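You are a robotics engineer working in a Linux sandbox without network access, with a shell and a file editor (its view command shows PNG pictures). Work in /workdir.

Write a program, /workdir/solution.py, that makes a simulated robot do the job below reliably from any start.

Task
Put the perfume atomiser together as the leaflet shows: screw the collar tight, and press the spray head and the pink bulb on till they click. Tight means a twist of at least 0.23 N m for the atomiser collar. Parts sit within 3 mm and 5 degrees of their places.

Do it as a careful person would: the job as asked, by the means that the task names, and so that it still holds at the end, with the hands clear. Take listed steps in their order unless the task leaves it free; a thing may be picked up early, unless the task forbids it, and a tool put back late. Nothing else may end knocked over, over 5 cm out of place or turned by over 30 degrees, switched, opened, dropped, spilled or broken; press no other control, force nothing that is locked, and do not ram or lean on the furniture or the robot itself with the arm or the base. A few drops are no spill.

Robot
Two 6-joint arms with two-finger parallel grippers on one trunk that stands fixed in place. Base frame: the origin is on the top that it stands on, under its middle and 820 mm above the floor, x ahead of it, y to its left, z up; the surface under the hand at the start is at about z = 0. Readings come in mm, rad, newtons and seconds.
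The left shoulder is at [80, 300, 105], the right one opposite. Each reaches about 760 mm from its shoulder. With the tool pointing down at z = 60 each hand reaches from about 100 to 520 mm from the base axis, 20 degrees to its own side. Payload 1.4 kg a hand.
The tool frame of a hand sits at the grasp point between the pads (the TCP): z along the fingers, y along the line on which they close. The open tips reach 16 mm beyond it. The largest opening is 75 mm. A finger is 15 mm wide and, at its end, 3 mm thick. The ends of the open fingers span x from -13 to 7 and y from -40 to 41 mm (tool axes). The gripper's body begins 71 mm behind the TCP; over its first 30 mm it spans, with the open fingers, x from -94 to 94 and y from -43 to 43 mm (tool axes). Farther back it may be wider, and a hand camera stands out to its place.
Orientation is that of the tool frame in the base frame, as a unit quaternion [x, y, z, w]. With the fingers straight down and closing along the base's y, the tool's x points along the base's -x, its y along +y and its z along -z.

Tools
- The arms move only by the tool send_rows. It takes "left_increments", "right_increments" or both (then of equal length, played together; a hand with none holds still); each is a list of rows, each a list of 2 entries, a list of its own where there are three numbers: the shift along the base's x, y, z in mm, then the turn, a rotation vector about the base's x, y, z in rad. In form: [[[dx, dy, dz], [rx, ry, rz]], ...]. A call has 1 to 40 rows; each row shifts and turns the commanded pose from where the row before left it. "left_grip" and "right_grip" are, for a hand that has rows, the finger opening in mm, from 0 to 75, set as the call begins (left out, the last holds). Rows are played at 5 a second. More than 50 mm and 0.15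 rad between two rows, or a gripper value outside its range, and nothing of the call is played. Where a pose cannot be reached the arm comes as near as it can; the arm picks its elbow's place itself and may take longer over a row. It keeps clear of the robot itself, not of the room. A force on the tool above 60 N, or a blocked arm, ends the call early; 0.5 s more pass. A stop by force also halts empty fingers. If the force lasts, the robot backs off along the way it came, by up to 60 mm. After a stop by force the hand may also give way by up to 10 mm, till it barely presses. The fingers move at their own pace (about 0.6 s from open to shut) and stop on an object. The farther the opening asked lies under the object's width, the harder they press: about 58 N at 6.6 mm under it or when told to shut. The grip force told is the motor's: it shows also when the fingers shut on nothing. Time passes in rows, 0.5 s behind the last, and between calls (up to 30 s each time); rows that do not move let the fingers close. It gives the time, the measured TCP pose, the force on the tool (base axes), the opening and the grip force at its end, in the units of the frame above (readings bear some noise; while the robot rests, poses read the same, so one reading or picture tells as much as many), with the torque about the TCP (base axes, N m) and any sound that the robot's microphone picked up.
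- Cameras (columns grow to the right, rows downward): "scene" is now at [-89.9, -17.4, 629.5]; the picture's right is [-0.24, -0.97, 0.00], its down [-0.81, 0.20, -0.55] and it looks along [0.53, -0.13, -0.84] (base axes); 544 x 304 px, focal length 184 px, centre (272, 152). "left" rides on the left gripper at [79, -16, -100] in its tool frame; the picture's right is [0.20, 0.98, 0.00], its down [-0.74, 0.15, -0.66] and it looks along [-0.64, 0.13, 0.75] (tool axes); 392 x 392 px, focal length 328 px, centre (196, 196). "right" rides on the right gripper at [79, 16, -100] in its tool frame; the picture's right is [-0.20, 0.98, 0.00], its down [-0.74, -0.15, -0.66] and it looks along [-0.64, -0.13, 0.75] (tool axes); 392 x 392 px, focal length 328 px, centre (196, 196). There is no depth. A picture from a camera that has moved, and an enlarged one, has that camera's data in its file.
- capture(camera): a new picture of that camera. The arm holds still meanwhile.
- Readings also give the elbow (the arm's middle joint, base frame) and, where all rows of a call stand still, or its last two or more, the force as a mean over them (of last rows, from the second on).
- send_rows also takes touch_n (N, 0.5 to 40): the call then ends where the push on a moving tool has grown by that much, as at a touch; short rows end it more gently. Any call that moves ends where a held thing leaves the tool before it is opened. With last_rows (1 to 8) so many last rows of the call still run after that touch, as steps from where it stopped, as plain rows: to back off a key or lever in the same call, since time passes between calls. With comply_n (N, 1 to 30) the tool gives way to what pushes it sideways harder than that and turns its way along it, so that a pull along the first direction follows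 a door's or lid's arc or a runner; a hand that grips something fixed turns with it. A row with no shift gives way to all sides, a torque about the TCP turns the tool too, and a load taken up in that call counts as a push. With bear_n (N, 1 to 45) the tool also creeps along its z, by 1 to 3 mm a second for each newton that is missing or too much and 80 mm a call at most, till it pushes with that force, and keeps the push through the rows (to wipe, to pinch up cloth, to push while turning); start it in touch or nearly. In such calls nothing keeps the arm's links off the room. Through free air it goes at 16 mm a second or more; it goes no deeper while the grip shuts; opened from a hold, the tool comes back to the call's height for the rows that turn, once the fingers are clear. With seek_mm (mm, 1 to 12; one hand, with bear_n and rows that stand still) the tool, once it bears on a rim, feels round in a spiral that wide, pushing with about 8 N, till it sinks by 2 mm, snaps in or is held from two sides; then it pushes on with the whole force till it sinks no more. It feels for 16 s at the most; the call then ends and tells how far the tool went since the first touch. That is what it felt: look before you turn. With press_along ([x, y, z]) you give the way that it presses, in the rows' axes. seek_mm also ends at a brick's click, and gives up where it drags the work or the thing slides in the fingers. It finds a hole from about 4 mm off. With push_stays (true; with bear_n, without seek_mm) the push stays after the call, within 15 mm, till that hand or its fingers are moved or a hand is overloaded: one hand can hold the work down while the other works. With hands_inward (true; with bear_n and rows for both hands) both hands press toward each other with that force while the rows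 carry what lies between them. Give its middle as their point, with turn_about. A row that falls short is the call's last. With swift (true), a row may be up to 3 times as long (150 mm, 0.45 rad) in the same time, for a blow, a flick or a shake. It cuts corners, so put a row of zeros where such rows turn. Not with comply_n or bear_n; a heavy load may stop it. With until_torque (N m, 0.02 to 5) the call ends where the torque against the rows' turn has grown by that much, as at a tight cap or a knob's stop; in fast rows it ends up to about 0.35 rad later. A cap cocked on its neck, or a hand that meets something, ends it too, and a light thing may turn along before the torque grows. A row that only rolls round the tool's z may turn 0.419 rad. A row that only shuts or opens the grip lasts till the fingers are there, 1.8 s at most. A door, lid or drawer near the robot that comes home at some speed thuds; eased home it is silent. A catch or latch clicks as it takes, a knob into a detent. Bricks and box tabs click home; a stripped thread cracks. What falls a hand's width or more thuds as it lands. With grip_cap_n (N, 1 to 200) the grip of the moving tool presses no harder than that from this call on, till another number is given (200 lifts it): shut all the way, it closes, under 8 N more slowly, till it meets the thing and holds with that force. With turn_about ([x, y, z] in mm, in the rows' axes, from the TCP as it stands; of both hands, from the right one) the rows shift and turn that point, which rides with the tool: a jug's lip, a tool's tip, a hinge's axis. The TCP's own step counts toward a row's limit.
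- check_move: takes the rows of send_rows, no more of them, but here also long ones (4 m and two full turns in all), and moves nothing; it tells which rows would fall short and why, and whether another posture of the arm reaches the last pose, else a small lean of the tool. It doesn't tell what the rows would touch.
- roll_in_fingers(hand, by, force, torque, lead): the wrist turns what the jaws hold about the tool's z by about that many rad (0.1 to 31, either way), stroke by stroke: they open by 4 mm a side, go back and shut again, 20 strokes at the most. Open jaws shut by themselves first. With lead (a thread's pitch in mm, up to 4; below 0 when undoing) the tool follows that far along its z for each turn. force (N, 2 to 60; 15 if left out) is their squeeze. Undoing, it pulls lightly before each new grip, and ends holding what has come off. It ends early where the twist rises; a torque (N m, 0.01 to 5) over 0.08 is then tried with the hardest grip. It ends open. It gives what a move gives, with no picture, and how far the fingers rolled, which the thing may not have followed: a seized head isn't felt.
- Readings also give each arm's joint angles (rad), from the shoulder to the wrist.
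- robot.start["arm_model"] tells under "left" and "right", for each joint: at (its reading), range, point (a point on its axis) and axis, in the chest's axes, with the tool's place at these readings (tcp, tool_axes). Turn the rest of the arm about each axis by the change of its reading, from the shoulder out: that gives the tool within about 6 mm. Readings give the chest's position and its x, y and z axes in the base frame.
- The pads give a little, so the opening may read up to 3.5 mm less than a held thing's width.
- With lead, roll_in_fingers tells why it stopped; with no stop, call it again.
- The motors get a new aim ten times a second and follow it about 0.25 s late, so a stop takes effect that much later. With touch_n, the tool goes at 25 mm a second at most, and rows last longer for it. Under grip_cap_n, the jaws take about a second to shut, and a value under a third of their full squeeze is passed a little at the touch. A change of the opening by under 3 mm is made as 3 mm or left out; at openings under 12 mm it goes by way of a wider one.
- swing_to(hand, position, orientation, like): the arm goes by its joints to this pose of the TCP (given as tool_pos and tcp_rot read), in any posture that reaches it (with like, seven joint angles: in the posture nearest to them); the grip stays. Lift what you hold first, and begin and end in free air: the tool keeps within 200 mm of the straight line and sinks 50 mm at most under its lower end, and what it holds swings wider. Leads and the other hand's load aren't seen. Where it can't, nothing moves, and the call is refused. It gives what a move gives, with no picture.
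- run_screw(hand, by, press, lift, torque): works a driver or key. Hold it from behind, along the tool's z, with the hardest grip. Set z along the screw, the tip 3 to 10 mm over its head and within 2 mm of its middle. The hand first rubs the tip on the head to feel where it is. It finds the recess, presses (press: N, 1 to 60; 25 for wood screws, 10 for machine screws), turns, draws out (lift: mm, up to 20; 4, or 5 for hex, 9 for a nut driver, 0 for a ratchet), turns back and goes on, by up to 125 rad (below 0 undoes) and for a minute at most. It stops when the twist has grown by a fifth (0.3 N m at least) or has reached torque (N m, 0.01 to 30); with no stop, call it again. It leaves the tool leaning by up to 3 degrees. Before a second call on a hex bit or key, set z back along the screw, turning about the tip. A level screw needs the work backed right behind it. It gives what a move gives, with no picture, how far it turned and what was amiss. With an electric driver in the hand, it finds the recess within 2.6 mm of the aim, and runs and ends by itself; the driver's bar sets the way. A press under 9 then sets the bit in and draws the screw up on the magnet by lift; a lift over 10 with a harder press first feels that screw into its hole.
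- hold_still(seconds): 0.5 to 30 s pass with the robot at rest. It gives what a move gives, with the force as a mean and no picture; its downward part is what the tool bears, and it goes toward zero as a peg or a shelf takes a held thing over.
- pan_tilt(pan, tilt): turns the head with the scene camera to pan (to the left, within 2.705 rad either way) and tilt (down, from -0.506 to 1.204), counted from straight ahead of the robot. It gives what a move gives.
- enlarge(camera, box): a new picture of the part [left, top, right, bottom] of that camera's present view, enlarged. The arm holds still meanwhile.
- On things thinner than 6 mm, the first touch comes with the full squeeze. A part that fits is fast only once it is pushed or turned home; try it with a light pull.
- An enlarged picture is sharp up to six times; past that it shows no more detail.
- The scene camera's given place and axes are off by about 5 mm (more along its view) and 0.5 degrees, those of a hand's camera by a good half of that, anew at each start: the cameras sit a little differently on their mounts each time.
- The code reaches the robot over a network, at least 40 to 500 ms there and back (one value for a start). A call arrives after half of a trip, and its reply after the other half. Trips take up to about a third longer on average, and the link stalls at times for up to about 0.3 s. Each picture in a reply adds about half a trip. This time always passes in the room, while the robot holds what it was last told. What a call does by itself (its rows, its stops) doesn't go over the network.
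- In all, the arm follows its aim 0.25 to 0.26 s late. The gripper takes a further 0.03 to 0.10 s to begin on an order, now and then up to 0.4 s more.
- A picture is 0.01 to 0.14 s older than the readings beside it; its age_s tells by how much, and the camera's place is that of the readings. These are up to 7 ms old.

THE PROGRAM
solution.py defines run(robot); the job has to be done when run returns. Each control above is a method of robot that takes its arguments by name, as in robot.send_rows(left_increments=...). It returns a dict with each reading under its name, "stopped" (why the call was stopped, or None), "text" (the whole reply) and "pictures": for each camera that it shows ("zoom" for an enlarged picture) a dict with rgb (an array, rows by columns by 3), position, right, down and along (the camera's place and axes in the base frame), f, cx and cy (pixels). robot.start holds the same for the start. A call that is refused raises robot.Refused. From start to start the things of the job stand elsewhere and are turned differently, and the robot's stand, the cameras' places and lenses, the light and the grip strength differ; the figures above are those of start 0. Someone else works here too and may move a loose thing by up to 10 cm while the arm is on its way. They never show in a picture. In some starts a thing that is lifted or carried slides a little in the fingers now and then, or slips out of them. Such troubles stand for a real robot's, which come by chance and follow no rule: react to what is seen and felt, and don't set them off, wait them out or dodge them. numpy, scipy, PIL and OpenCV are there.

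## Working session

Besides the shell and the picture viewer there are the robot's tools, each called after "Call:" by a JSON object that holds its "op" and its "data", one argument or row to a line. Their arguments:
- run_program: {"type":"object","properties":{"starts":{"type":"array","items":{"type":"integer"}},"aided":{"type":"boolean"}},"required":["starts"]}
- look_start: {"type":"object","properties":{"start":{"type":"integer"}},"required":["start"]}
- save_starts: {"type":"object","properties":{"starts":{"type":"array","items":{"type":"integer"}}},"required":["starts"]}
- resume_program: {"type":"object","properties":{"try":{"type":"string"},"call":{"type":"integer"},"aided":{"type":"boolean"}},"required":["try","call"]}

Start 0 reads:
t: 0.0
left_tool_pos: [397.2, 299.2, 133.3]
left_tcp_rot: [-0.01, 1.0, -0.004, 0.0]
left_ft_force: [0.3, 0.2, -0.6]
left_wrist_torque: [-0.03, -0.02, -0.02]
left_opening: 75.0
left_grip_force: 0.0
left_joint angles: [-0.003, 0.431, 0.0, 1.264, 1.445, 1.562, 0.016]
left_elbow: [189.9, 299.8, 344.9]
right_tool_pos: [157.5, -538.7, 126.8]
right_tcp_rot: [0.007, 1.0, 0.003, -0.007]
right_ft_force: [0.1, 0.4, 0.1]
right_wrist_torque: [-0.03, 0.01, -0.02]
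right_opening: 75.0
right_grip_force: 0.0
right_joint angles: [-1.031, 0.031, 0.0, 1.789, 1.332, 1.58, -1.018]
right_elbow: [75.0, -323.9, 369.0]
chest position: [-0.1, 0.1, 104.8]
chest axes: [[1.0, 0.0, 0.0], [0.0, 1.0, 0.0], [0.0, 0.0, 1.0]]
head pan, tilt: [-0.243, 0.991]
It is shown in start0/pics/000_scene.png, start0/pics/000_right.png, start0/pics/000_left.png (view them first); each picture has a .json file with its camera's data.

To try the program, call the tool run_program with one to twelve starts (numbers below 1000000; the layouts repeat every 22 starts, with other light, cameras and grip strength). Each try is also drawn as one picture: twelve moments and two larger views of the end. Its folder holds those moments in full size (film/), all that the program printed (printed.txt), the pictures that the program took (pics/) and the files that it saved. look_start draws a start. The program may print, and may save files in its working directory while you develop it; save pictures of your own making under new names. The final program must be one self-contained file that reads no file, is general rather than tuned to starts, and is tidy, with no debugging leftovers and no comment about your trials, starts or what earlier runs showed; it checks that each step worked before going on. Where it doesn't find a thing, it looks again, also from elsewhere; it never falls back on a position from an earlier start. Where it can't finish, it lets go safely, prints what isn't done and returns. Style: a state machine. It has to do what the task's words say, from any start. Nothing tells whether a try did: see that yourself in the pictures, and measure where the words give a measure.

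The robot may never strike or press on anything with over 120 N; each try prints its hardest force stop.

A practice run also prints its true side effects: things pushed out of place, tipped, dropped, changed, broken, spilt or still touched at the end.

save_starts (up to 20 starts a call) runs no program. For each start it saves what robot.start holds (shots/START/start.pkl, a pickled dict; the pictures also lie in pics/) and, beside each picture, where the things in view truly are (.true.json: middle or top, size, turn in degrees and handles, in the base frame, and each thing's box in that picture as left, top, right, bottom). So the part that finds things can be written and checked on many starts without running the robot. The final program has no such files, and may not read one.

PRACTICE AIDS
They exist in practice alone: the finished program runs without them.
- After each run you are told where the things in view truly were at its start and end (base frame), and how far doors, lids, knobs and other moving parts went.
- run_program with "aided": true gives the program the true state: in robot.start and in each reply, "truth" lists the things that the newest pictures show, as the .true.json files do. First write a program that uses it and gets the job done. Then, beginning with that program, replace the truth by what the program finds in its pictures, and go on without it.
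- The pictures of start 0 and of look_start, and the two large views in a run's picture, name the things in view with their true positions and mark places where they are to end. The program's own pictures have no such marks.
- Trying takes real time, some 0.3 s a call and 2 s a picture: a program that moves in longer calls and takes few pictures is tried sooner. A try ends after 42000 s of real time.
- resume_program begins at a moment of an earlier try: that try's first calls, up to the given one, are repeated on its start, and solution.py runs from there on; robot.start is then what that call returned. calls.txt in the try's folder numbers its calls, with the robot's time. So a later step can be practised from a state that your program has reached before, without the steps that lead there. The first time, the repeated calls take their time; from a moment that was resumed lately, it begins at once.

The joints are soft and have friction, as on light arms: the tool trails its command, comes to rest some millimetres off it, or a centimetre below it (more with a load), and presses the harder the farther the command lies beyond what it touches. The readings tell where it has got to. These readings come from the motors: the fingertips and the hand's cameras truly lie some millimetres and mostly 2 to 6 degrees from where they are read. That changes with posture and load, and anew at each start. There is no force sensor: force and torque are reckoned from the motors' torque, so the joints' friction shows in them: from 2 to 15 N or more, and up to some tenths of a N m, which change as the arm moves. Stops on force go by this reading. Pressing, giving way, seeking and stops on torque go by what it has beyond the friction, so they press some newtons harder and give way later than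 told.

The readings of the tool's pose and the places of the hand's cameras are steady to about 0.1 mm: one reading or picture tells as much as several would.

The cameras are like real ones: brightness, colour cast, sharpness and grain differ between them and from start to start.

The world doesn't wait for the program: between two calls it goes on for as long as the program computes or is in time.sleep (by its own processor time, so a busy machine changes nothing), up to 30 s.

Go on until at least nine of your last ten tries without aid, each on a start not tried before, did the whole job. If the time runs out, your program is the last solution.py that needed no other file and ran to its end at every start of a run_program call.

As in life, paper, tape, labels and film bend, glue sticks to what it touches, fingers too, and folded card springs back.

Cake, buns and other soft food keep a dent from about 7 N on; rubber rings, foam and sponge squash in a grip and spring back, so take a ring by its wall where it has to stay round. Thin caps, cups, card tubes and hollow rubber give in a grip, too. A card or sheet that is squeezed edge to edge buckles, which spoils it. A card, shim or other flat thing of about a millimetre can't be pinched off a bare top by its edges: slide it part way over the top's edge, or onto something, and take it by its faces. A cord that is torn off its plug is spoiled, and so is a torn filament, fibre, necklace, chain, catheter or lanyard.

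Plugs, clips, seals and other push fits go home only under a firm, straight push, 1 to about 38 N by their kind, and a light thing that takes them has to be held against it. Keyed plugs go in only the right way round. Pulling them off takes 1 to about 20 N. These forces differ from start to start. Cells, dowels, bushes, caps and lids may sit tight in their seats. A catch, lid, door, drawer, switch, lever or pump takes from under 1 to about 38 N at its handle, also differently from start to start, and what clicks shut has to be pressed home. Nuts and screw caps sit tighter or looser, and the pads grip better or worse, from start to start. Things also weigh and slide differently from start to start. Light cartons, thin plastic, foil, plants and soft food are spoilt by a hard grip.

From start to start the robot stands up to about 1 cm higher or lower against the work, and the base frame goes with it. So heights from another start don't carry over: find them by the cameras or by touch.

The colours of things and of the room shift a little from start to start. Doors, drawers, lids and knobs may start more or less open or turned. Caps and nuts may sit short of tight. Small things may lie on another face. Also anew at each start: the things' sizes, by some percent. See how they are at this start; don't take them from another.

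```bash
cd /workdir; ls -laR . | head -50; cat start0/pics/*.json; nproc; python3 -c "import cv2, numpy, scipy; print(cv2.__version__, numpy.__version__, scipy.__version__)"
```

```text
.:
total 16
drwxr-xr-x  4 agent agent 4096 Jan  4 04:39 .
drwxr-xr-x 22 root  root  4096 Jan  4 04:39 ..
drwxr-xr-x  2 agent agent 4096 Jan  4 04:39 pics
drwxr-xr-x  3 agent agent 4096 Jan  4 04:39 start0

./pics:
total 8
drwxr-xr-x 2 agent agent 4096 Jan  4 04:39 .
drwxr-xr-x 4 agent agent 4096 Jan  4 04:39 ..

./start0:
total 12
drwxr-xr-x 3 agent agent 4096 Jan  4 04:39 .
drwxr-xr-x 4 agent agent 4096 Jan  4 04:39 ..
drwxr-xr-x 2 agent agent 4096 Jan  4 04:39 pics

./start0/pics:
total 736
drwxr-xr-x 2 agent agent   4096 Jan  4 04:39 .
drwxr-xr-x 3 agent agent   4096 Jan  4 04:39 ..
-rw-r--r-- 1 agent agent    195 Jan  1  1970 000_left.json
-rw-r--r-- 1 agent agent 198408 Jan  1  1970 000_left.png
-rw-r--r-- 1 agent agent    195 Jan  1  1970 000_right.json
-rw-r--r-- 1 agent agent 222927 Jan  1  1970 000_right.png
-rw-r--r-- 1 agent agent    196 Jan  1  1970 000_scene.json
-rw-r--r-- 1 agent agent 305402 Jan  1  1970 000_scene.png
{"position": [318.9, 281.3, 233.2], "right": [-0.2215, 0.9752, -0.0077], "down": [0.7348, 0.172, 0.6561], "along": [0.6411, 0.1396, -0.7547], "f": 328.2, "cx": 196.0, "cy": 196.0, "age_s": 0.032}{"position": [80.2, -522.0, 227.1], "right": [0.2177, 0.976, 0.0019], "down": [0.7441, -0.1672, 0.6469], "along": [0.6317, -0.1394, -0.7626], "f": 328.2, "cx": 196.0, "cy": 196.0, "age_s": 0.033}{"position": [-89.9, -17.4, 629.5], "right": [-0.2408, -0.9706, 0.0], "down": [-0.8119, 0.2014, -0.5479], "along": [0.5318, -0.1319, -0.8365], "f": 184.3, "cx": 272.0, "cy": 152.0, "age_s": 0.045}2
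4.12.0 2.3.5 1.16.1
```

View /workdir/start0/pics/000_scene.png

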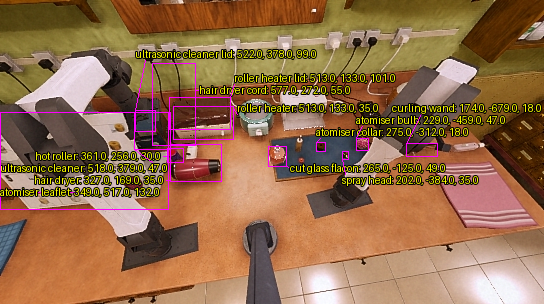

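View /workdir/start0/pics/000_right.png

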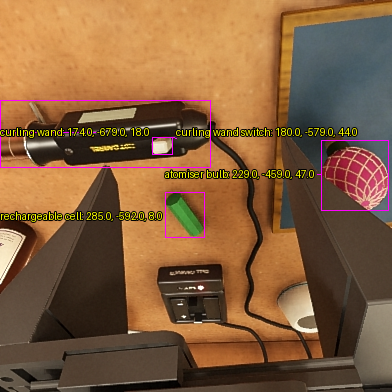

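View /workdir/start0/pics/000_left.png

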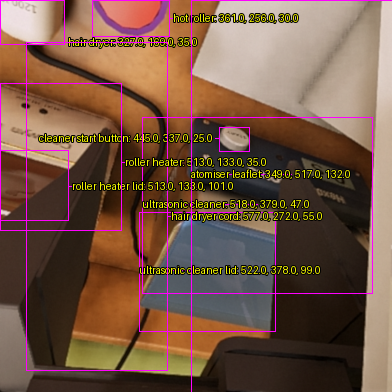

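Call:
{"op": "save_starts", "data": {
  "starts": [0,1,2,3,4,5,6,7,8,9,10,11,12,13,14,15,16,17,18,19]
}}

```text
shots/0: start.pkl, pics/000_scene.true.json, pics/000_right.true.json, pics/000_left.true.json
shots/1: start.pkl, pics/000_scene.true.json, pics/000_right.true.json, pics/000_left.true.json
shots/2: start.pkl, pics/000_scene.true.json, pics/000_right.true.json, pics/000_left.true.json
shots/3: start.pkl, pics/000_scene.true.json, pics/000_right.true.json, pics/000_left.true.json
shots/4: start.pkl, pics/000_scene.true.json, pics/000_right.true.json, pics/000_left.true.json
shots/5: start.pkl, pics/000_scene.true.json, pics/000_right.true.json, pics/000_left.true.json
shots/6: start.pkl, pics/000_scene.true.json, pics/000_right.true.json, pics/000_left.true.json
shots/7: start.pkl, pics/000_scene.true.json, pics/000_right.true.json, pics/000_left.true.json
shots/8: start.pkl, pics/000_scene.true.json, pics/000_right.true.json, pics/000_left.true.json
shots/9: start.pkl, pics/000_scene.true.json, pics/000_right.true.json, pics/000_left.true.json
shots/10: start.pkl, pics/000_scene.true.json, pics/000_right.true.json, pics/000_left.true.json
shots/11: start.pkl, pics/000_scene.true.json, pics/000_right.true.json, pics/000_left.true.json
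shots/12: start.pkl, pics/000_scene.true.json, pics/000_right.true.json, pics/000_left.true.json
shots/13: start.pkl, pics/000_scene.true.json, pics/000_right.true.json, pics/000_left.true.json
shots/14: start.pkl, pics/000_scene.true.json, pics/000_right.true.json, pics/000_left.true.json
shots/15: start.pkl, pics/000_scene.true.json, pics/000_right.true.json, pics/000_left.true.json
shots/16: start.pkl, pics/000_scene.true.json, pics/000_right.true.json, pics/000_left.true.json
shots/17: start.pkl, pics/000_scene.true.json, pics/000_right.true.json, pics/000_left.true.json
shots/18: start.pkl, pics/000_scene.true.json, pics/000_right.true.json, pics/000_left.true.json
shots/19: start.pkl, pics/000_scene.true.json, pics/000_right.true.json, pics/000_left.true.json
```

Call:
{"op": "look_start", "data": {
  "start": 1
}}

```text
t: 0.0
left_tool_pos: [397.9, 294.0, 121.4]
left_tcp_rot: [-0.001, 1.0, -0.006, -0.005]
left_ft_force: [-1.2, -0.1, 1.3]
left_wrist_torque: [0.02, 0.02, -0.01]
left_opening: 74.9
left_grip_force: 0.1
left_joint angles: [0.01, 0.44, 0.0, 1.302, 1.41, 1.559, 0.012]
left_elbow: [192.9, 299.0, 344.0]
right_tool_pos: [397.7, -294.9, 127.1]
right_tcp_rot: [0.004, 1.0, 0.004, -0.01]
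right_ft_force: [-0.1, 0.2, 0.3]
right_wrist_torque: [0.03, 0.01, 0.01]
right_opening: 74.9
right_grip_force: 0.1
right_joint angles: [0.009, 0.452, 0.0, 1.262, 1.447, 1.562, 0.016]
right_elbow: [194.9, -299.0, 342.1]
chest position: [-0.2, -0.1, 105.0]
chest axes: [[1.0, 0.0, 0.0], [0.0, 1.0, 0.0], [0.0, 0.0, 1.0]]
pictures: runs/002_start1/pics/000_scene.png, runs/002_start1/pics/000_right.png, runs/002_start1/pics/000_left.png
```

```bash
cd /workdir; ls -R shots/0 runs; cat shots/0/pics/000_scene.true.json; echo; python3 -c "
import pickle
s=pickle.load(open('shots/0/start.pkl','rb'))
for k,v in s.items():
    if k=='pictures':
        for c,p in v.items(): print(c,{a:(b if a!='rgb' else b.shape) for a,b in p.items()})
    else: print(k,':',v)
"
```

```text
runs:
002_start1

runs/002_start1:
pics

runs/002_start1/pics:
000_left.json
000_left.png
000_right.json
000_right.png
000_scene.json
000_scene.png

shots/0:
pics
start.pkl

shots/0/pics:
000_left.json
000_left.png
000_left.true.json
000_right.json
000_right.png
000_right.true.json
000_scene.json
000_scene.png
000_scene.true.json
{"time_s": 0.0, "things": [{"name": "cut glass flacon", "centre": [265.0, -125.0, 49.0], "size": [62.0, 62.0, 82.0], "yaw": 137.0, "tilt": 0, "foot_top_z": [8.0, 90.0], "box": [268, 146, 286, 166]}, {"name": "atomiser collar", "centre": [275.0, -312.0, 18.0], "size": [34.0, 34.0, 20.0], "yaw": 102.0, "tilt": 0, "foot_top_z": [8.0, 28.0], "box": [316, 142, 325, 151]}, {"name": "spray head", "centre": [202.0, -384.0, 35.0], "size": [19.0, 32.0, 32.0], "yaw": -97.0, "tilt": 0, "foot_top_z": [18.0, 51.0], "box": [342, 151, 348, 159]}, {"name": "atomiser bulb", "centre": [229.0, -459.0, 47.0], "size": [40.0, 40.0, 58.0], "yaw": -97.0, "tilt": 0, "foot_top_z": [18.0, 76.0], "box": [356, 138,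 368, 150]}, {"name": "curling wand switch", "centre": [180.0, -579.0, 44.0], "handles": [[178.0, -579.0, 50.0]], "moves": "turns", "axis": [0.11, 0.99, 0.0], "pivot": [185.0, -580.0, 34.0], "now": -0.0, "shut_open": [0.0, 50.0]}, {"name": "hot roller", "centre": [361.0, 256.0, 30.0], "size": [36.0, 36.0, 60.0], "yaw": 83.0, "tilt": 0, "foot_top_z": [0.0, 60.0], "box": [167, 148, 183, 162]}, {"name": "cleaner start button", "centre": [445.0, 337.0, 25.0], "handles": [[442.0, 337.0, 25.0]], "moves": "slides", "axis": [0.99, -0.11, 0.0], "now": -0.0, "shut_open": [0.0, 3.0]}, {"name": "curling wand", "centre": [174.0, -679.0, 18.0], "size": [260.0, 52.0, 37.0], "yaw": -97.0, "tilt": 0, "foot_top_z": [-1.0, 37.0], "box": [406, 143, 437, 156]}, {"name": "ultrasonic cleaner lid", "centre": [522.0, 378.0, 99.0], "handles": [[464.0, 385.0, 99.0]], "moves": "turns", "axis": [0.11, 0.99, 0.0], "pivot": [581.0, 371.0, 96.0], "now": -0.0, "shut_open": [0.0, 100.0], "box": [135, 110, 155, 131]}, {"name": "ultrasonic cleaner", "centre": [518.0, 379.0, 47.0], "size": [160.0, 127.0, 95.0], "yaw": -97.0, "tilt": 0, "foot_top_z": [0.0, 95.0], "box": [134, 112, 170, 149]}, {"name": "hair dryer", "centre": [327.0, 169.0, 35.0], "size": [160.0, 163.0, 76.0], "yaw": -97.0, "tilt": 3, "foot_top_z": [-6.0, 77.0], "box": [170, 144, 221, 181]}, {"name": "rechargeable cell", "centre": [285.0, -592.0, 8.0], "size": [17.0, 50.0, 17.0], "yaw": -77.0, "tilt": 9, "foot_top_z": [-2.0, 18.0]}, {"name": "hair dryer cord", "centre": [577.0, 272.0, 55.0], "corners": [[447.0, 271.0, 2.0], [419.0, 188.0, 7.0], [658.0, 261.0, 226.0], [666.0, 309.0, 45.0]], "top_z": 240.0, "box": [152, 63, 195, 145]}, {"name": "roller heater lid", "centre": [513.0, 133.0, 101.0], "handles": [[445.0, 140.0, 74.0]], "moves": "turns",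 "axis": [0.11, 0.99, 0.0], "pivot": [573.0, 126.0, 71.0], "now": -0.0, "shut_open": [0.0, 95.0], "box": [169, 97, 230, 129]}, {"name": "roller heater", "centre": [513.0, 133.0, 35.0], "size": [230.0, 120.0, 70.0], "yaw": -97.0, "tilt": 0, "foot_top_z": [0.0, 70.0], "box": [173, 106, 233, 139]}, {"name": "atomiser leaflet", "centre": [349.0, 517.0, 132.0], "size": [420.0, 193.0, 265.0], "yaw": -98.0, "tilt": 0, "foot_top_z": [0.0, 265.0], "box": [0, 112, 168, 209]}]}
stopped : None
text : t: 0.0
left_tool_pos: [397.2, 299.2, 133.3]
left_tcp_rot: [-0.01, 1.0, -0.004, 0.0]
left_ft_force: [0.3, 0.2, -0.6]
left_wrist_torque: [-0.03, -0.02, -0.02]
left_opening: 75.0
left_grip_force: 0.0
left_joint angles: [-0.003, 0.431, 0.0, 1.264, 1.445, 1.562, 0.016]
left_elbow: [189.9, 299.8, 344.9]
right_tool_pos: [157.5, -538.7, 126.8]
right_tcp_rot: [0.007, 1.0, 0.003, -0.007]
right_ft_force: [0.1, 0.4, 0.1]
right_wrist_torque: [-0.03, 0.01, -0.02]
right_opening: 75.0
right_grip_force: 0.0
right_joint angles: [-1.031, 0.031, 0.0, 1.789, 1.332, 1.58, -1.018]
right_elbow: [75.0, -323.9, 369.0]
chest position: [-0.1, 0.1, 104.8]
chest axes: [[1.0, 0.0, 0.0], [0.0, 1.0, 0.0], [0.0, 0.0, 1.0]]
head pan, tilt: [-0.243, 0.991]
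t : 0.0
left_tool_pos : [397.2, 299.2, 133.3]
left_tcp_rot : [-0.01, 1.0, -0.004, 0.0]
left_ft_force : [0.3, 0.2, -0.6]
left_wrist_torque : [-0.03, -0.02, -0.02]
left_opening : 75.0
left_grip_force : 0.0
left_joint angles : [-0.003, 0.431, 0.0, 1.264, 1.445, 1.562, 0.016]
left_elbow : [189.9, 299.8, 344.9]
right_tool_pos : [157.5, -538.7, 126.8]
right_tcp_rot : [0.007, 1.0, 0.003, -0.007]
right_ft_force : [0.1, 0.4, 0.1]
right_wrist_torque : [-0.03, 0.01, -0.02]
right_opening : 75.0
right_grip_force : 0.0
right_joint angles : [-1.031, 0.031, 0.0, 1.789, 1.332, 1.58, -1.018]
right_elbow : [75.0, -323.9, 369.0]
chest position : [-0.1, 0.1, 104.8]
chest axes : [[1.0, 0.0, 0.0], [0.0, 1.0, 0.0], [0.0, 0.0, 1.0]]
head pan, tilt : [-0.243, 0.991]
scene {'position': array([-89.9, -17.4, 629.5]), 'right': array([-0.2408, -0.9706,  0.    ]), 'down': array([-0.8119,  0.2014, -0.5479]), 'along': array([ 0.5318, -0.1319, -0.8365]), 'f': 184.3, 'cx': 272.0, 'cy': 152.0, 'age_s': 0.045, 'rgb': (304, 544, 3)}
right {'position': array([  80.2, -522. ,  227.1]), 'right': array([0.2177, 0.976 , 0.0019]), 'down': array([ 0.7441, -0.1672,  0.6469]), 'along': array([ 0.6317, -0.1394, -0.7626]), 'f': 328.2, 'cx': 196.0, 'cy': 196.0, 'age_s': 0.033, 'rgb': (392, 392, 3)}
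left {'position': array([318.9, 281.3, 233.2]), 'right': array([-0.2215,  0.9752, -0.0077]), 'down': array([0.7348, 0.172 , 0.6561]), 'along': array([ 0.6411,  0.1396, -0.7547]), 'f': 328.2, 'cx': 196.0, 'cy': 196.0, 'age_s': 0.032, 'rgb': (392, 392, 3)}
arm_model : {'left': {'at': [-0.00384, 0.43179, 0.0, 1.26397, 1.44531, 1.56294, 0.01588], 'range': [[-2.58309, 3.01942], [-1.53589, 2.05949], [0.0, 0.0], [0.03491, 3.05433], [-1.53589, 1.53589], [0.03491, 3.10669], [-2.05949, 2.05949]], 'point': [[60.0, 300.0, -40.9], [80.0, 300.1, 0.0], [80.0, 300.1, 0.0], [190.5, 300.5, 239.8], [441.0, 301.4, 268.8], [480.6, 301.6, 194.8], [441.1, 301.2, 159.5]], 'axis': [[0.0, 0.0, -1.0], [-0.0038, 1.0, 0.0], [0.0, 0.0, 0.0], [-0.0038, 1.0, 0.0], [-0.0038, 1.0, 0.0], [1.0, 0.0038, 0.0005], [-0.0006, 0.0079, 1.0]], 'slides': [False, False, False, False, False, False, False], 'tcp': [397.2, 299.3, 28.5], 'tool_axes': [[-0.9998, -0.0197, -0.0004], [-0.0197, 0.9998, -0.0079], [0.0006, -0.0079, -1.0]]}, 'right': {'at': [-1.03201, 0.03124, 0.0, 1.78966, 1.33134, 1.5797, -1.0177], 'range': [[-2.58309, 3.01942], [-1.53589, 2.05949], [0.0, 0.0], [0.03491, 3.05433], [-1.53589, 1.53589], [0.03491, 3.10669], [-2.05949, 2.05949]], 'point': [[60.0, -300.0, -40.9], [70.3, -317.2, 0.0], [70.3, -317.2, 0.0], [74.5, -324.2, 263.9], [203.9, -540.7, 261.4], [223.8, -574.0, 187.0], [203.1, -539.9, 152.1]], 'axis': [[0.0, 0.0, 1.0], [0.8583, 0.5131, 0.0], [0.0, 0.0, 0.0], [0.8583, 0.5131, 0.0], [0.8583, 0.5131, 0.0], [-0.5131, 0.8583, 0.0106], [-0.013, 0.0046, -0.9999]], 'slides': [False, False, False, False, False, False, False], 'tcp': [157.4, -538.7, 21.7], 'tool_axes': [[-0.9998, 0.0143, 0.0131], [0.0143, 0.9999, 0.0044], [-0.013, 0.0046, -0.9999]]}}
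```

View /workdir/runs/002_start1/pics/000_scene.png

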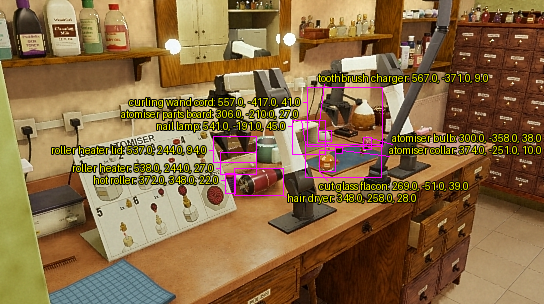

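```bash
cd /workdir; cat > tab.py <<'E'
import pickle,json,glob,numpy as np
for i in range(22):
    try: s=pickle.load(open(f'shots/{i}/start.pkl','rb'))
    except: continue
    print('==',i,'L',s['left_tool_pos'],'R',s['right_tool_pos'],s.get('head pan, tilt'), s['chest position'])
    for c,p in s['pictures'].items():
        if c=='scene' or c not in('left','right'): print('  ',c,p['position'],p['along'],p['f'],p['rgb'].shape)
        else: print('  ',c,p['f'],p['rgb'].shape,end='')
    print()
    T={}
    for f in glob.glob(f'shots/{i}/pics/*.true.json'):
        for t in json.load(open(f))['things']:
            if any(k in t['name'] for k in('atomiser','flacon','spray')): T.setdefault(t['name'],t)
    for n in sorted(T):
        t=T[n]; print('     ',n,t['centre'],t.get('size'),t.get('yaw'),t.get('tilt'),t.get('foot_top_z'))
E
python3 tab.py
```

```text
== 0 L [397.2, 299.2, 133.3] R [157.5, -538.7, 126.8] [-0.243, 0.991] [-0.1, 0.1, 104.8]
   scene [-89.9 -17.4 629.5] [ 0.5318 -0.1319 -0.8365] 184.3 (304, 544, 3)
   right 328.2 (392, 392, 3)   left 328.2 (392, 392, 3)
      atomiser bulb [229.0, -459.0, 47.0] [40.0, 40.0, 58.0] -97.0 0 [18.0, 76.0]
      atomiser collar [275.0, -312.0, 18.0] [34.0, 34.0, 20.0] 102.0 0 [8.0, 28.0]
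      atomiser leaflet [349.0, 517.0, 132.0] [420.0, 193.0, 265.0] -98.0 0 [0.0, 265.0]
      cut glass flacon [265.0, -125.0, 49.0] [62.0, 62.0, 82.0] 137.0 0 [8.0, 90.0]
      spray head [202.0, -384.0, 35.0] [19.0, 32.0, 32.0] -97.0 0 [18.0, 51.0]
== 1 L [397.9, 294.0, 121.4] R [397.7, -294.9, 127.1] None [-0.2, -0.1, 105.0]
   scene [-739.6 1146.5  596.9] [ 0.6996 -0.6337 -0.3301] 417.6 (304, 544, 3)
   right 328.2 (392, 392, 3)   left 328.2 (392, 392, 3)
      atomiser bulb [300.0, -358.0, 38.0] [38.0, 38.0, 55.0] -90.0 0 [10.0, 66.0]
      atomiser collar [374.0, -251.0, 10.0] [32.0, 32.0, 19.0] -177.0 0 [0.0, 19.0]
      atomiser parts board [306.0, -210.0, 27.0] [380.0, 190.0, 70.0] -90.0 0 [-8.0, 63.0]
      cut glass flacon [269.0, -51.0, 39.0] [59.0, 59.0, 78.0] -136.0 0 [0.0, 79.0]
== 2 L [397.5, 293.3, 129.8] R [398.4, -294.4, 121.6] None [-0.0, 0.2, 105.0]
   scene [-299.8  835.2  878.8] [ 0.4182 -0.522  -0.7434] 277.0 (304, 544, 3)
   right 328.2 (392, 392, 3)   left 328.2 (392, 392, 3)
      atomiser bulb [351.0, -366.0, 41.0] [39.0, 39.0, 57.0] -80.0 0 [13.0, 70.0]
      atomiser collar [254.0, -235.0, 12.0] [33.0, 33.0, 20.0] 2.0 0 [2.0, 22.0]
      atomiser parts board [331.0, -214.0, 30.0] [394.0, 197.0, 73.0] -80.0 0 [-6.0, 67.0]
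      cut glass flacon [343.0, -34.0, 43.0] [61.0, 61.0, 81.0] 150.0 0 [2.0, 83.0]
== 3 L [397.9, 294.6, 114.1] R [397.9, -294.5, 121.3] None [0.0, 0.0, 105.0]
   scene [-438.9  920.1  423.9] [ 0.7068 -0.6501 -0.279 ] 417.6 (304, 544, 3)
   right 328.2 (392, 392, 3)   left 328.2 (392, 392, 3)
      atomiser bulb [282.0, -388.0, 44.0] [37.0, 37.0, 55.0] -97.0 0 [17.0, 71.0]
      atomiser collar [227.0, -268.0, 16.0] [32.0, 32.0, 19.0] 90.0 0 [7.0, 25.0]
      atomiser parts board [304.0, -244.0, 33.0] [374.0, 187.0, 69.0] -97.0 0 [-1.0, 68.0]
      cut glass flacon [288.0, -25.0, 41.0] [58.0, 58.0, 77.0] -153.0 10 [-4.0, 86.0]
      spray head [257.0, -318.0, 32.0] [18.0, 31.0, 31.0] -97.0 0 [17.0, 47.0]
== 4 L [401.3, 294.6, 125.9] R [398.1, -294.1, 121.6] None [-0.1, -0.1, 104.9]
   scene [-899.4  964.5  706.2] [ 0.7853 -0.4692 -0.4038] 417.6 (304, 544, 3)
   right 328.2 (392, 392, 3)   left 328.2 (392, 392, 3)
      atomiser bulb [379.0, -271.0, 47.0] [41.0, 41.0, 59.0] -76.0 0 [18.0, 77.0]
      atomiser collar [370.0, 58.0, 17.0] [34.0, 34.0, 20.0] -150.0 0 [7.0, 27.0]
      atomiser parts board [346.0, -116.0, 36.0] [407.0, 203.0, 75.0] -76.0 0 [-1.0, 73.0]
      cut glass flacon [291.0, -146.0, 49.0] [63.0, 63.0, 83.0] -153.0 0 [7.0, 91.0]
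== 5 L [397.9, 293.7, 114.3] R [397.8, -294.3, 121.2] None [0.1, -0.0, 104.9]
   scene [-468.  -440.7  480.8] [ 0.7704  0.5434 -0.3333] 417.6 (304, 544, 3)
   right 328.2 (392, 392, 3)   left 328.2 (392, 392, 3)
      atomiser bulb [279.0, -298.0, 34.0] [36.0, 36.0, 52.0] -97.0 0 [8.0, 60.0]
      atomiser collar [352.0, 22.0, 5.0] [30.0, 30.0, 18.0] -142.0 23 [-12.0, 22.0]
      atomiser parts board [302.0, -160.0, 24.0] [358.0, 179.0, 66.0] -97.0 0 [-9.0, 57.0]
      cut glass flacon [285.0, -150.0, 35.0] [56.0, 56.0, 73.0] -9.0 0 [-2.0, 72.0]
== 6 L [397.0, 294.8, 149.9] R [397.7, -294.2, 121.5] None [-0.0, -0.1, 105.1]
   scene [-993.4  978.1  772.4] [ 0.8138 -0.3719 -0.4466] 417.6 (304, 544, 3)
   right 328.2 (392, 392, 3)   left 328.2 (392, 392, 3)
      atomiser bulb [364.0, -178.0, 35.0] [37.0, 37.0, 54.0] -75.0 0 [8.0, 62.0]
      atomiser collar [385.0, -44.0, 7.0] [31.0, 31.0, 18.0] 59.0 0 [-2.0, 17.0]
      cut glass flacon [258.0, -47.0, 36.0] [57.0, 57.0, 76.0] 38.0 0 [-2.0, 74.0]
== 7 L [421.4, 287.6, 119.7] R [398.1, -295.5, 121.8] None [-0.1, -0.1, 104.8]
   scene [-438.3 -801.4  866.9] [ 0.4984  0.6999 -0.5116] 417.6 (304, 544, 3)
   right 328.2 (392, 392, 3)   left 328.2 (392, 392, 3)
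      atomiser bulb [349.0, -179.0, 38.0] [39.0, 39.0, 56.0] -80.0 0 [10.0, 67.0]
      atomiser collar [393.0, 37.0, 10.0] [33.0, 33.0, 19.0] 165.0 0 [0.0, 19.0]
      cut glass flacon [270.0, -40.0, 40.0] [60.0, 60.0, 79.0] 62.0 0 [0.0, 79.0]
== 8 L [397.9, 293.7, 129.3] R [397.2, -294.9, 131.1] None [0.1, -0.0, 105.1]
   scene [-624.2  852.6  404.8] [ 0.7969 -0.5265 -0.2963] 417.6 (304, 544, 3)
   right 328.2 (392, 392, 3)   left 328.2 (392, 392, 3)
      atomiser bulb [388.0, -321.0, 38.0] [39.0, 39.0, 56.0] -76.0 0 [10.0, 67.0]
      atomiser collar [292.0, -213.0, 10.0] [33.0, 33.0, 19.0] -161.0 0 [0.0, 19.0]
      atomiser parts board [357.0, -173.0, 28.0] [388.0, 194.0, 71.0] -76.0 0 [-8.0, 63.0]
      cut glass flacon [361.0, 12.0, 40.0] [60.0, 60.0, 80.0] 168.0 0 [0.0, 80.0]
      spray head [338.0, -262.0, 26.0] [18.0, 32.0, 32.0] -76.0 0 [10.0, 42.0]
== 9 L [397.4, 293.3, 132.7] R [397.7, -294.4, 121.5] None [0.1, 0.2, 105.0]
   scene [-294.1 -614.5  564.8] [ 0.5604  0.7182 -0.4124] 417.6 (304, 544, 3)
   right 328.2 (392, 392, 3)   left 328.2 (392, 392, 3)
      atomiser bulb [296.0, -213.0, 44.0] [39.0, 39.0, 57.0] -81.0 0 [16.0, 73.0]
      cut glass flacon [324.0, -30.0, 46.0] [61.0, 61.0, 80.0] 177.0 0 [6.0, 86.0]
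== 10 L [403.3, 294.2, 119.1] R [398.3, -294.0, 121.9] None [-0.2, -0.1, 105.0]
   scene [-615.3  832.4  356.2] [ 0.8346 -0.5059 -0.2179] 417.6 (304, 544, 3)
   right 328.2 (392, 392, 3)   left 328.2 (392, 392, 3)
      atomiser bulb [351.0, -296.0, 38.0] [36.0, 36.0, 52.0] -81.0 0 [12.0, 65.0]
      atomiser collar [360.0, -129.0, 12.0] [30.0, 30.0, 18.0] -165.0 0 [3.0, 21.0]
      atomiser parts board [334.0, -157.0, 28.0] [360.0, 180.0, 66.0] -81.0 0 [-5.0, 61.0]
      cut glass flacon [361.0, 15.0, 40.0] [56.0, 56.0, 74.0] -122.0 0 [3.0, 77.0]
      spray head [310.0, -238.0, 27.0] [17.0, 29.0, 29.0] -81.0 0 [12.0, 42.0]
== 11 L [398.1, 293.8, 113.8] R [397.8, -294.9, 121.9] None [0.2, -0.1, 105.0]
   scene [-480. -502.  483.] [ 0.7219  0.6091 -0.3284] 417.6 (304, 544, 3)
   right 328.2 (392, 392, 3)   left 328.2 (392, 392, 3)
      atomiser collar [365.0, -21.0, 8.0] [32.0, 32.0, 19.0] -54.0 0 [-2.0, 17.0]
      cut glass flacon [231.0, -71.0, 37.0] [59.0, 59.0, 77.0] -153.0 0 [-2.0, 75.0]
      spray head [261.0, -164.0, 23.0] [18.0, 31.0, 31.0] -86.0 0 [8.0, 39.0]
== 12 L [397.7, 294.5, 113.9] R [397.4, -294.9, 121.9] [-0.557, 1.127] [-0.1, 0.1, 104.9]
   scene [-106.7  -33.2  620.2] [ 0.3648 -0.2268 -0.9031] 207.5 (304, 544, 3)
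   right 328.2 (392, 392, 3)   left 328.2 (392, 392, 3)
      atomiser bulb [216.0, -305.0, 39.0] [39.0, 39.0, 57.0] -103.0 0 [10.0, 68.0]
      atomiser collar [231.0, -139.0, 10.0] [33.0, 33.0, 20.0] 177.0 0 [0.0, 20.0]
      cut glass flacon [296.0, -175.0, 40.0] [61.0, 61.0, 81.0] 99.0 0 [0.0, 81.0]
      spray head [198.0, -228.0, 26.0] [19.0, 32.0, 32.0] -103.0 0 [10.0, 42.0]
== 13 L [397.2, 293.4, 114.1] R [397.8, -294.6, 121.4] [-0.686, 1.196] [0.1, 0.0, 104.9]
   scene [-115.5  -36.4  616.1] [ 0.2835 -0.232  -0.9305] 210.8 (304, 544, 3)
   right 328.2 (392, 392, 3)   left 328.2 (392, 392, 3)
      atomiser bulb [295.0, -253.0, 37.0] [38.0, 38.0, 56.0] -88.0 0 [9.0, 64.0]
      atomiser collar [323.0, -184.0, 8.0] [32.0, 32.0, 19.0] -88.0 0 [-1.0, 18.0]
      cut glass flacon [362.0, -81.0, 38.0] [60.0, 60.0, 79.0] 64.0 0 [-1.0, 77.0]
      spray head [259.0, -186.0, 24.0] [18.0, 31.0, 31.0] -88.0 0 [9.0, 40.0]
== 14 L [400.3, 293.5, 124.6] R [398.1, -294.5, 121.8] [0.082, 0.826] [-0.1, -0.0, 104.9]
   scene [-78.4   6.7 642.2] [ 0.6757  0.0555 -0.7351] 215.0 (304, 544, 3)
   right 328.2 (392, 392, 3)   left 328.2 (392, 392, 3)
      atomiser bulb [360.0, -256.0, 35.0] [36.0, 36.0, 52.0] -75.0 0 [9.0, 61.0]
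      atomiser collar [370.0, -187.0, 9.0] [30.0, 30.0, 18.0] -75.0 0 [0.0, 18.0]
      atomiser parts board [328.0, -121.0, 25.0] [356.0, 178.0, 66.0] -75.0 0 [-8.0, 58.0]
      cut glass flacon [383.0, -100.0, 36.0] [55.0, 55.0, 73.0] 161.0 0 [0.0, 73.0]
      spray head [313.0, -203.0, 24.0] [17.0, 29.0, 29.0] -75.0 0 [9.0, 38.0]
== 15 L [398.0, 293.9, 113.4] R [398.2, -294.8, 121.3] None [0.1, -0.0, 105.0]
   scene [-630.  1341.3  585.4] [ 0.6274 -0.7083 -0.3236] 417.6 (304, 544, 3)
   right 328.2 (392, 392, 3)   left 328.2 (392, 392, 3)
      atomiser bulb [318.0, -256.0, 36.0] [37.0, 37.0, 54.0] -84.0 0 [9.0, 63.0]
      atomiser collar [369.0, 15.0, 8.0] [31.0, 31.0, 19.0] 165.0 0 [-1.0, 18.0]
      atomiser parts board [307.0, -111.0, 25.0] [373.0, 187.0, 69.0] -84.0 0 [-9.0, 60.0]
      cut glass flacon [331.0, -90.0, 37.0] [58.0, 58.0, 77.0] -155.0 0 [-1.0, 76.0]
== 16 L [236.3, 461.3, 114.7] R [398.4, -294.9, 121.1] [-0.747, 0.764] [-0.0, -0.1, 105.0]
   scene [-97.7 -57.6 647.3] [ 0.5301 -0.4902 -0.6919] 196.2 (304, 544, 3)
   right 328.2 (392, 392, 3)   left 328.2 (392, 392, 3)
      atomiser bulb [228.0, -481.0, 39.0] [38.0, 38.0, 55.0] -100.0 0 [11.0, 66.0]
      atomiser collar [339.0, -349.0, 11.0] [32.0, 32.0, 19.0] -41.0 0 [1.0, 20.0]
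      atomiser leaflet [417.0, 488.0, 126.0] [420.0, 193.0, 265.0] -101.0 0 [-7.0, 258.0]
      atomiser parts board [260.0, -337.0, 28.0] [380.0, 190.0, 70.0] -100.0 0 [-7.0, 63.0]
      cut glass flacon [333.0, -180.0, 40.0] [59.0, 59.0, 78.0] 163.0 0 [1.0, 79.0]
== 17 L [398.2, 296.8, 112.9] R [397.9, -294.3, 121.4] None [0.3, 0.1, 104.9]
   scene [-631.  1218.6  450. ] [ 0.6298 -0.7431 -0.226 ] 417.6 (304, 544, 3)
   right 328.2 (392, 392, 3)   left 328.2 (392, 392, 3)
      atomiser bulb [233.0, -395.0, 38.0] [36.0, 36.0, 52.0] -98.0 0 [12.0, 64.0]
      atomiser collar [270.0, -336.0, 12.0] [30.0, 30.0, 18.0] -98.0 0 [3.0, 20.0]
      atomiser parts board [257.0, -258.0, 28.0] [355.0, 178.0, 65.0] -98.0 0 [-5.0, 61.0]
      cut glass flacon [280.0, -99.0, 39.0] [55.0, 55.0, 73.0] 1.0 0 [3.0, 76.0]
== 18 L [398.3, 293.9, 132.6] R [398.2, -294.0, 121.7] None [-0.1, 0.2, 105.0]
   scene [-828.2 1059.7  550.4] [ 0.7319 -0.6077 -0.3083] 417.6 (304, 544, 3)
   right 328.2 (392, 392, 3)   left 328.2 (392, 392, 3)
      atomiser bulb [316.0, -366.0, 40.0] [38.0, 38.0, 55.0] -83.0 0 [12.0, 68.0]
      atomiser collar [252.0, -85.0, 12.0] [32.0, 32.0, 19.0] 137.0 0 [3.0, 21.0]
      atomiser parts board [304.0, -219.0, 29.0] [379.0, 189.0, 70.0] -83.0 0 [-5.0, 64.0]
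      cut glass flacon [329.0, -49.0, 41.0] [59.0, 59.0, 78.0] -94.0 0 [2.0, 80.0]
== 19 L [397.4, 293.1, 133.0] R [397.7, -294.7, 121.4] None [-0.0, -0.1, 104.9]
   scene [-440.6 -872.4  752.3] [ 0.5056  0.7395 -0.4445] 417.6 (304, 544, 3)
   right 328.2 (392, 392, 3)   left 328.2 (392, 392, 3)
      atomiser bulb [327.0, -206.0, 45.0] [39.0, 39.0, 57.0] -81.0 0 [17.0, 74.0]
      atomiser collar [386.0, -121.0, 17.0] [33.0, 33.0, 19.0] -64.0 0 [7.0, 26.0]
      cut glass flacon [310.0, -28.0, 47.0] [61.0, 61.0, 80.0] -97.0 0 [7.0, 87.0]
```

Call:
{"op": "save_starts", "data": {
  "starts": [20,21,22,23,24,25,26,27,28,29,30,31,32,33,34,35,36,37,38,39]
}}

```text
shots/20: start.pkl, pics/000_scene.true.json, pics/000_right.true.json, pics/000_left.true.json
shots/21: start.pkl, pics/000_scene.true.json, pics/000_right.true.json, pics/000_left.true.json
shots/22: start.pkl, pics/000_scene.true.json, pics/000_right.true.json, pics/000_left.true.json
shots/23: start.pkl, pics/000_scene.true.json, pics/000_right.true.json, pics/000_left.true.json
shots/24: start.pkl, pics/000_scene.true.json, pics/000_right.true.json, pics/000_left.true.json
shots/25: start.pkl, pics/000_scene.true.json, pics/000_right.true.json, pics/000_left.true.json
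shots/26: start.pkl, pics/000_scene.true.json, pics/000_right.true.json, pics/000_left.true.json
shots/27: start.pkl, pics/000_scene.true.json, pics/000_right.true.json, pics/000_left.true.json
shots/28: start.pkl, pics/000_scene.true.json, pics/000_right.true.json, pics/000_left.true.json
shots/29: start.pkl, pics/000_scene.true.json, pics/000_right.true.json, pics/000_left.true.json
shots/30: start.pkl, pics/000_scene.true.json, pics/000_right.true.json, pics/000_left.true.json
shots/31: start.pkl, pics/000_scene.true.json, pics/000_right.true.json, pics/000_left.true.json
shots/32: start.pkl, pics/000_scene.true.json, pics/000_right.true.json, pics/000_left.true.json
shots/33: start.pkl, pics/000_scene.true.json, pics/000_right.true.json, pics/000_left.true.json
shots/34: start.pkl, pics/000_scene.true.json, pics/000_right.true.json, pics/000_left.true.json
shots/35: start.pkl, pics/000_scene.true.json, pics/000_right.true.json, pics/000_left.true.json
shots/36: start.pkl, pics/000_scene.true.json, pics/000_right.true.json, pics/000_left.true.json
shots/37: start.pkl, pics/000_scene.true.json, pics/000_right.true.json, pics/000_left.true.json
shots/38: start.pkl, pics/000_scene.true.json, pics/000_right.true.json, pics/000_left.true.json
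shots/39: start.pkl, pics/000_scene.true.json, pics/000_right.true.json, pics/000_left.true.json
```

```bash
cd /workdir; cat > mont.py <<'E'
import sys,cv2,numpy as np
def mont(files,out,cols,scale=1.0,labels=None):
    ims=[]
    for k,f in enumerate(files):
        im=cv2.imread(f) if isinstance(f,str) else f.copy()
        if scale!=1: im=cv2.resize(im,None,fx=scale,fy=scale,interpolation=cv2.INTER_CUBIC if scale>1 else cv2.INTER_AREA)
        l=labels[k] if labels else (f[-30:] if isinstance(f,str) else str(k))
        cv2.putText(im,l,(3,14),0,0.45,(0,0,0),3);cv2.putText(im,l,(3,14),0,0.45,(0,255,255),1)
        ims.append(im)
    h=max(i.shape[0] for i in ims);w=max(i.shape[1] for i in ims)
    rows=(len(ims)+cols-1)//cols
    M=np.zeros((rows*h,cols*w,3),np.uint8)
    for k,im in enumerate(ims):
        r,c=divmod(k,cols);M[r*h:r*h+im.shape[0],c*w:c*w+im.shape[1]]=im
    cv2.imwrite(out,M)
if __name__=='__main__':
    mont(sys.argv[4:],sys.argv[1],int(sys.argv[2]),float(sys.argv[3]))
E
mkdir -p v; python3 mont.py v/a.png 3 1 $(for i in 0 2 3 4 5 6 7 8 9 10 11 12; do echo shots/$i/pics/000_scene.png; done); sed -i 's/range(22)/range(20,28)/' tab.py; python3 tab.py
```

```text
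== 20 L [398.3, 293.9, 113.4] R [397.7, -295.1, 121.5] None [-0.0, 0.1, 105.2]
   scene [-1059.2 -1512.2  1055.8] [ 0.5783  0.7048 -0.4108] 417.6 (304, 544, 3)
   right 328.2 (392, 392, 3)   left 328.2 (392, 392, 3)
      atomiser bulb [282.0, -356.0, 37.0] [36.0, 36.0, 53.0] -96.0 0 [11.0, 64.0]
      atomiser collar [353.0, -256.0, 10.0] [31.0, 31.0, 18.0] 111.0 0 [1.0, 20.0]
      atomiser parts board [302.0, -216.0, 27.0] [364.0, 182.0, 67.0] -96.0 0 [-6.0, 61.0]
      cut glass flacon [316.0, -45.0, 39.0] [57.0, 57.0, 75.0] -112.0 0 [1.0, 76.0]
== 21 L [397.0, 293.4, 114.5] R [397.6, -294.5, 121.8] [-0.056, 0.894] [0.0, -0.1, 104.8]
   scene [-82.   -4.3 636.8] [ 0.6262 -0.0346 -0.7789] 185.1 (304, 544, 3)
   right 328.2 (392, 392, 3)   left 328.2 (392, 392, 3)
      atomiser bulb [267.0, -280.0, 39.0] [37.0, 37.0, 54.0] -99.0 0 [12.0, 66.0]
      atomiser collar [226.0, -69.0, 12.0] [31.0, 31.0, 18.0] -58.0 0 [2.0, 21.0]
      cut glass flacon [345.0, -168.0, 40.0] [57.0, 57.0, 75.0] 93.0 0 [2.0, 78.0]
== 22 L [396.7, 296.4, 132.0] R [157.4, -538.8, 124.5] [-0.447, 0.871] [-0.1, -0.2, 104.7]
   scene [-88.4 -34.3 638.6] [ 0.581  -0.2783 -0.7648] 209.7 (304, 544, 3)
   right 328.2 (392, 392, 3)   left 328.2 (392, 392, 3)
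      atomiser bulb [229.0, -459.0, 47.0] [40.0, 40.0, 58.0] -97.0 0 [18.0, 76.0]
      atomiser collar [275.0, -312.0, 18.0] [34.0, 34.0, 20.0] 102.0 0 [8.0, 28.0]
      cut glass flacon [265.0, -125.0, 49.0] [62.0, 62.0, 82.0] 137.0 0 [8.0, 90.0]
      spray head [202.0, -384.0, 35.0] [19.0, 32.0, 32.0] -97.0 0 [18.0, 51.0]
== 23 L [397.9, 293.7, 121.3] R [397.9, -294.9, 127.2] None [0.1, -0.1, 105.0]
   scene [-348.7 1027.2  518.6] [ 0.5993 -0.691  -0.4042] 390.3 (304, 544, 3)
   right 328.2 (392, 392, 3)   left 328.2 (392, 392, 3)
      atomiser bulb [300.0, -358.0, 38.0] [38.0, 38.0, 55.0] -90.0 0 [10.0, 66.0]
      atomiser collar [374.0, -251.0, 10.0] [32.0, 32.0, 19.0] -177.0 0 [0.0, 19.0]
      atomiser parts board [306.0, -210.0, 27.0] [380.0, 190.0, 70.0] -90.0 0 [-8.0, 63.0]
      cut glass flacon [269.0, -51.0, 39.0] [59.0, 59.0, 78.0] -136.0 0 [0.0, 79.0]
      spray head [267.0, -290.0, 26.0] [18.0, 31.0, 31.0] -90.0 0 [10.0, 41.0]
== 24 L [397.6, 293.4, 129.7] R [398.6, -294.4, 121.5] None [0.1, -0.0, 105.1]
   scene [ -577.7 -1303.3   875.8] [ 0.4627  0.7764 -0.428 ] 417.6 (304, 544, 3)
   right 328.2 (392, 392, 3)   left 328.2 (392, 392, 3)
      atomiser bulb [351.0, -366.0, 41.0] [39.0, 39.0, 57.0] -80.0 0 [13.0, 70.0]
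      atomiser collar [254.0, -235.0, 12.0] [33.0, 33.0, 20.0] 2.0 0 [2.0, 22.0]
      atomiser parts board [331.0, -214.0, 30.0] [394.0, 197.0, 73.0] -80.0 0 [-6.0, 67.0]
      spray head [305.0, -302.0, 29.0] [19.0, 32.0, 32.0] -80.0 0 [13.0, 45.0]
== 25 L [397.6, 294.7, 114.2] R [398.0, -294.7, 121.2] None [0.0, -0.1, 105.0]
   scene [-394.9  950.8  445.6] [ 0.6886 -0.6579 -0.3049] 417.6 (304, 544, 3)
   right 328.2 (392, 392, 3)   left 328.2 (392, 392, 3)
      atomiser bulb [282.0, -388.0, 44.0] [37.0, 37.0, 55.0] -97.0 0 [17.0, 71.0]
      atomiser collar [227.0, -268.0, 16.0] [32.0, 32.0, 19.0] 90.0 0 [7.0, 25.0]
      atomiser parts board [304.0, -244.0, 33.0] [374.0, 187.0, 69.0] -97.0 0 [-1.0, 68.0]
      cut glass flacon [287.0, -34.0, 42.0] [58.0, 58.0, 77.0] -153.0 13 [-5.0, 88.0]
      spray head [257.0, -318.0, 32.0] [18.0, 31.0, 31.0] -97.0 0 [17.0, 47.0]
== 26 L [401.5, 294.6, 125.7] R [397.7, -294.1, 121.6] [-0.253, 0.993] [0.1, -0.1, 104.8]
   scene [-90.2 -18.1 629.3] [ 0.5289 -0.1373 -0.8375] 189.6 (304, 544, 3)
   right 328.2 (392, 392, 3)   left 328.2 (392, 392, 3)
      atomiser bulb [379.0, -271.0, 47.0] [41.0, 41.0, 59.0] -76.0 0 [18.0, 77.0]
      atomiser collar [370.0, 58.0, 17.0] [34.0, 34.0, 20.0] -150.0 0 [7.0, 27.0]
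      atomiser parts board [346.0, -116.0, 36.0] [407.0, 203.0, 75.0] -76.0 0 [-1.0, 73.0]
      cut glass flacon [291.0, -146.0, 49.0] [63.0, 63.0, 83.0] -153.0 0 [7.0, 91.0]
      spray head [326.0, -209.0, 34.0] [19.0, 33.0, 33.0] -76.0 0 [18.0, 51.0]
== 27 L [398.0, 293.8, 114.4] R [398.0, -294.3, 121.1] None [0.1, -0.1, 105.2]
   scene [-280.2 1013.   701.3] [ 0.5381 -0.6318 -0.5579] 346.8 (304, 544, 3)
   right 328.2 (392, 392, 3)   left 328.2 (392, 392, 3)
      atomiser bulb [279.0, -298.0, 34.0] [36.0, 36.0, 52.0] -97.0 0 [8.0, 60.0]
      atomiser parts board [302.0, -160.0, 24.0] [358.0, 179.0, 66.0] -97.0 0 [-9.0, 57.0]
      cut glass flacon [285.0, -150.0, 35.0] [56.0, 56.0, 73.0] -9.0 0 [-2.0, 72.0]
```

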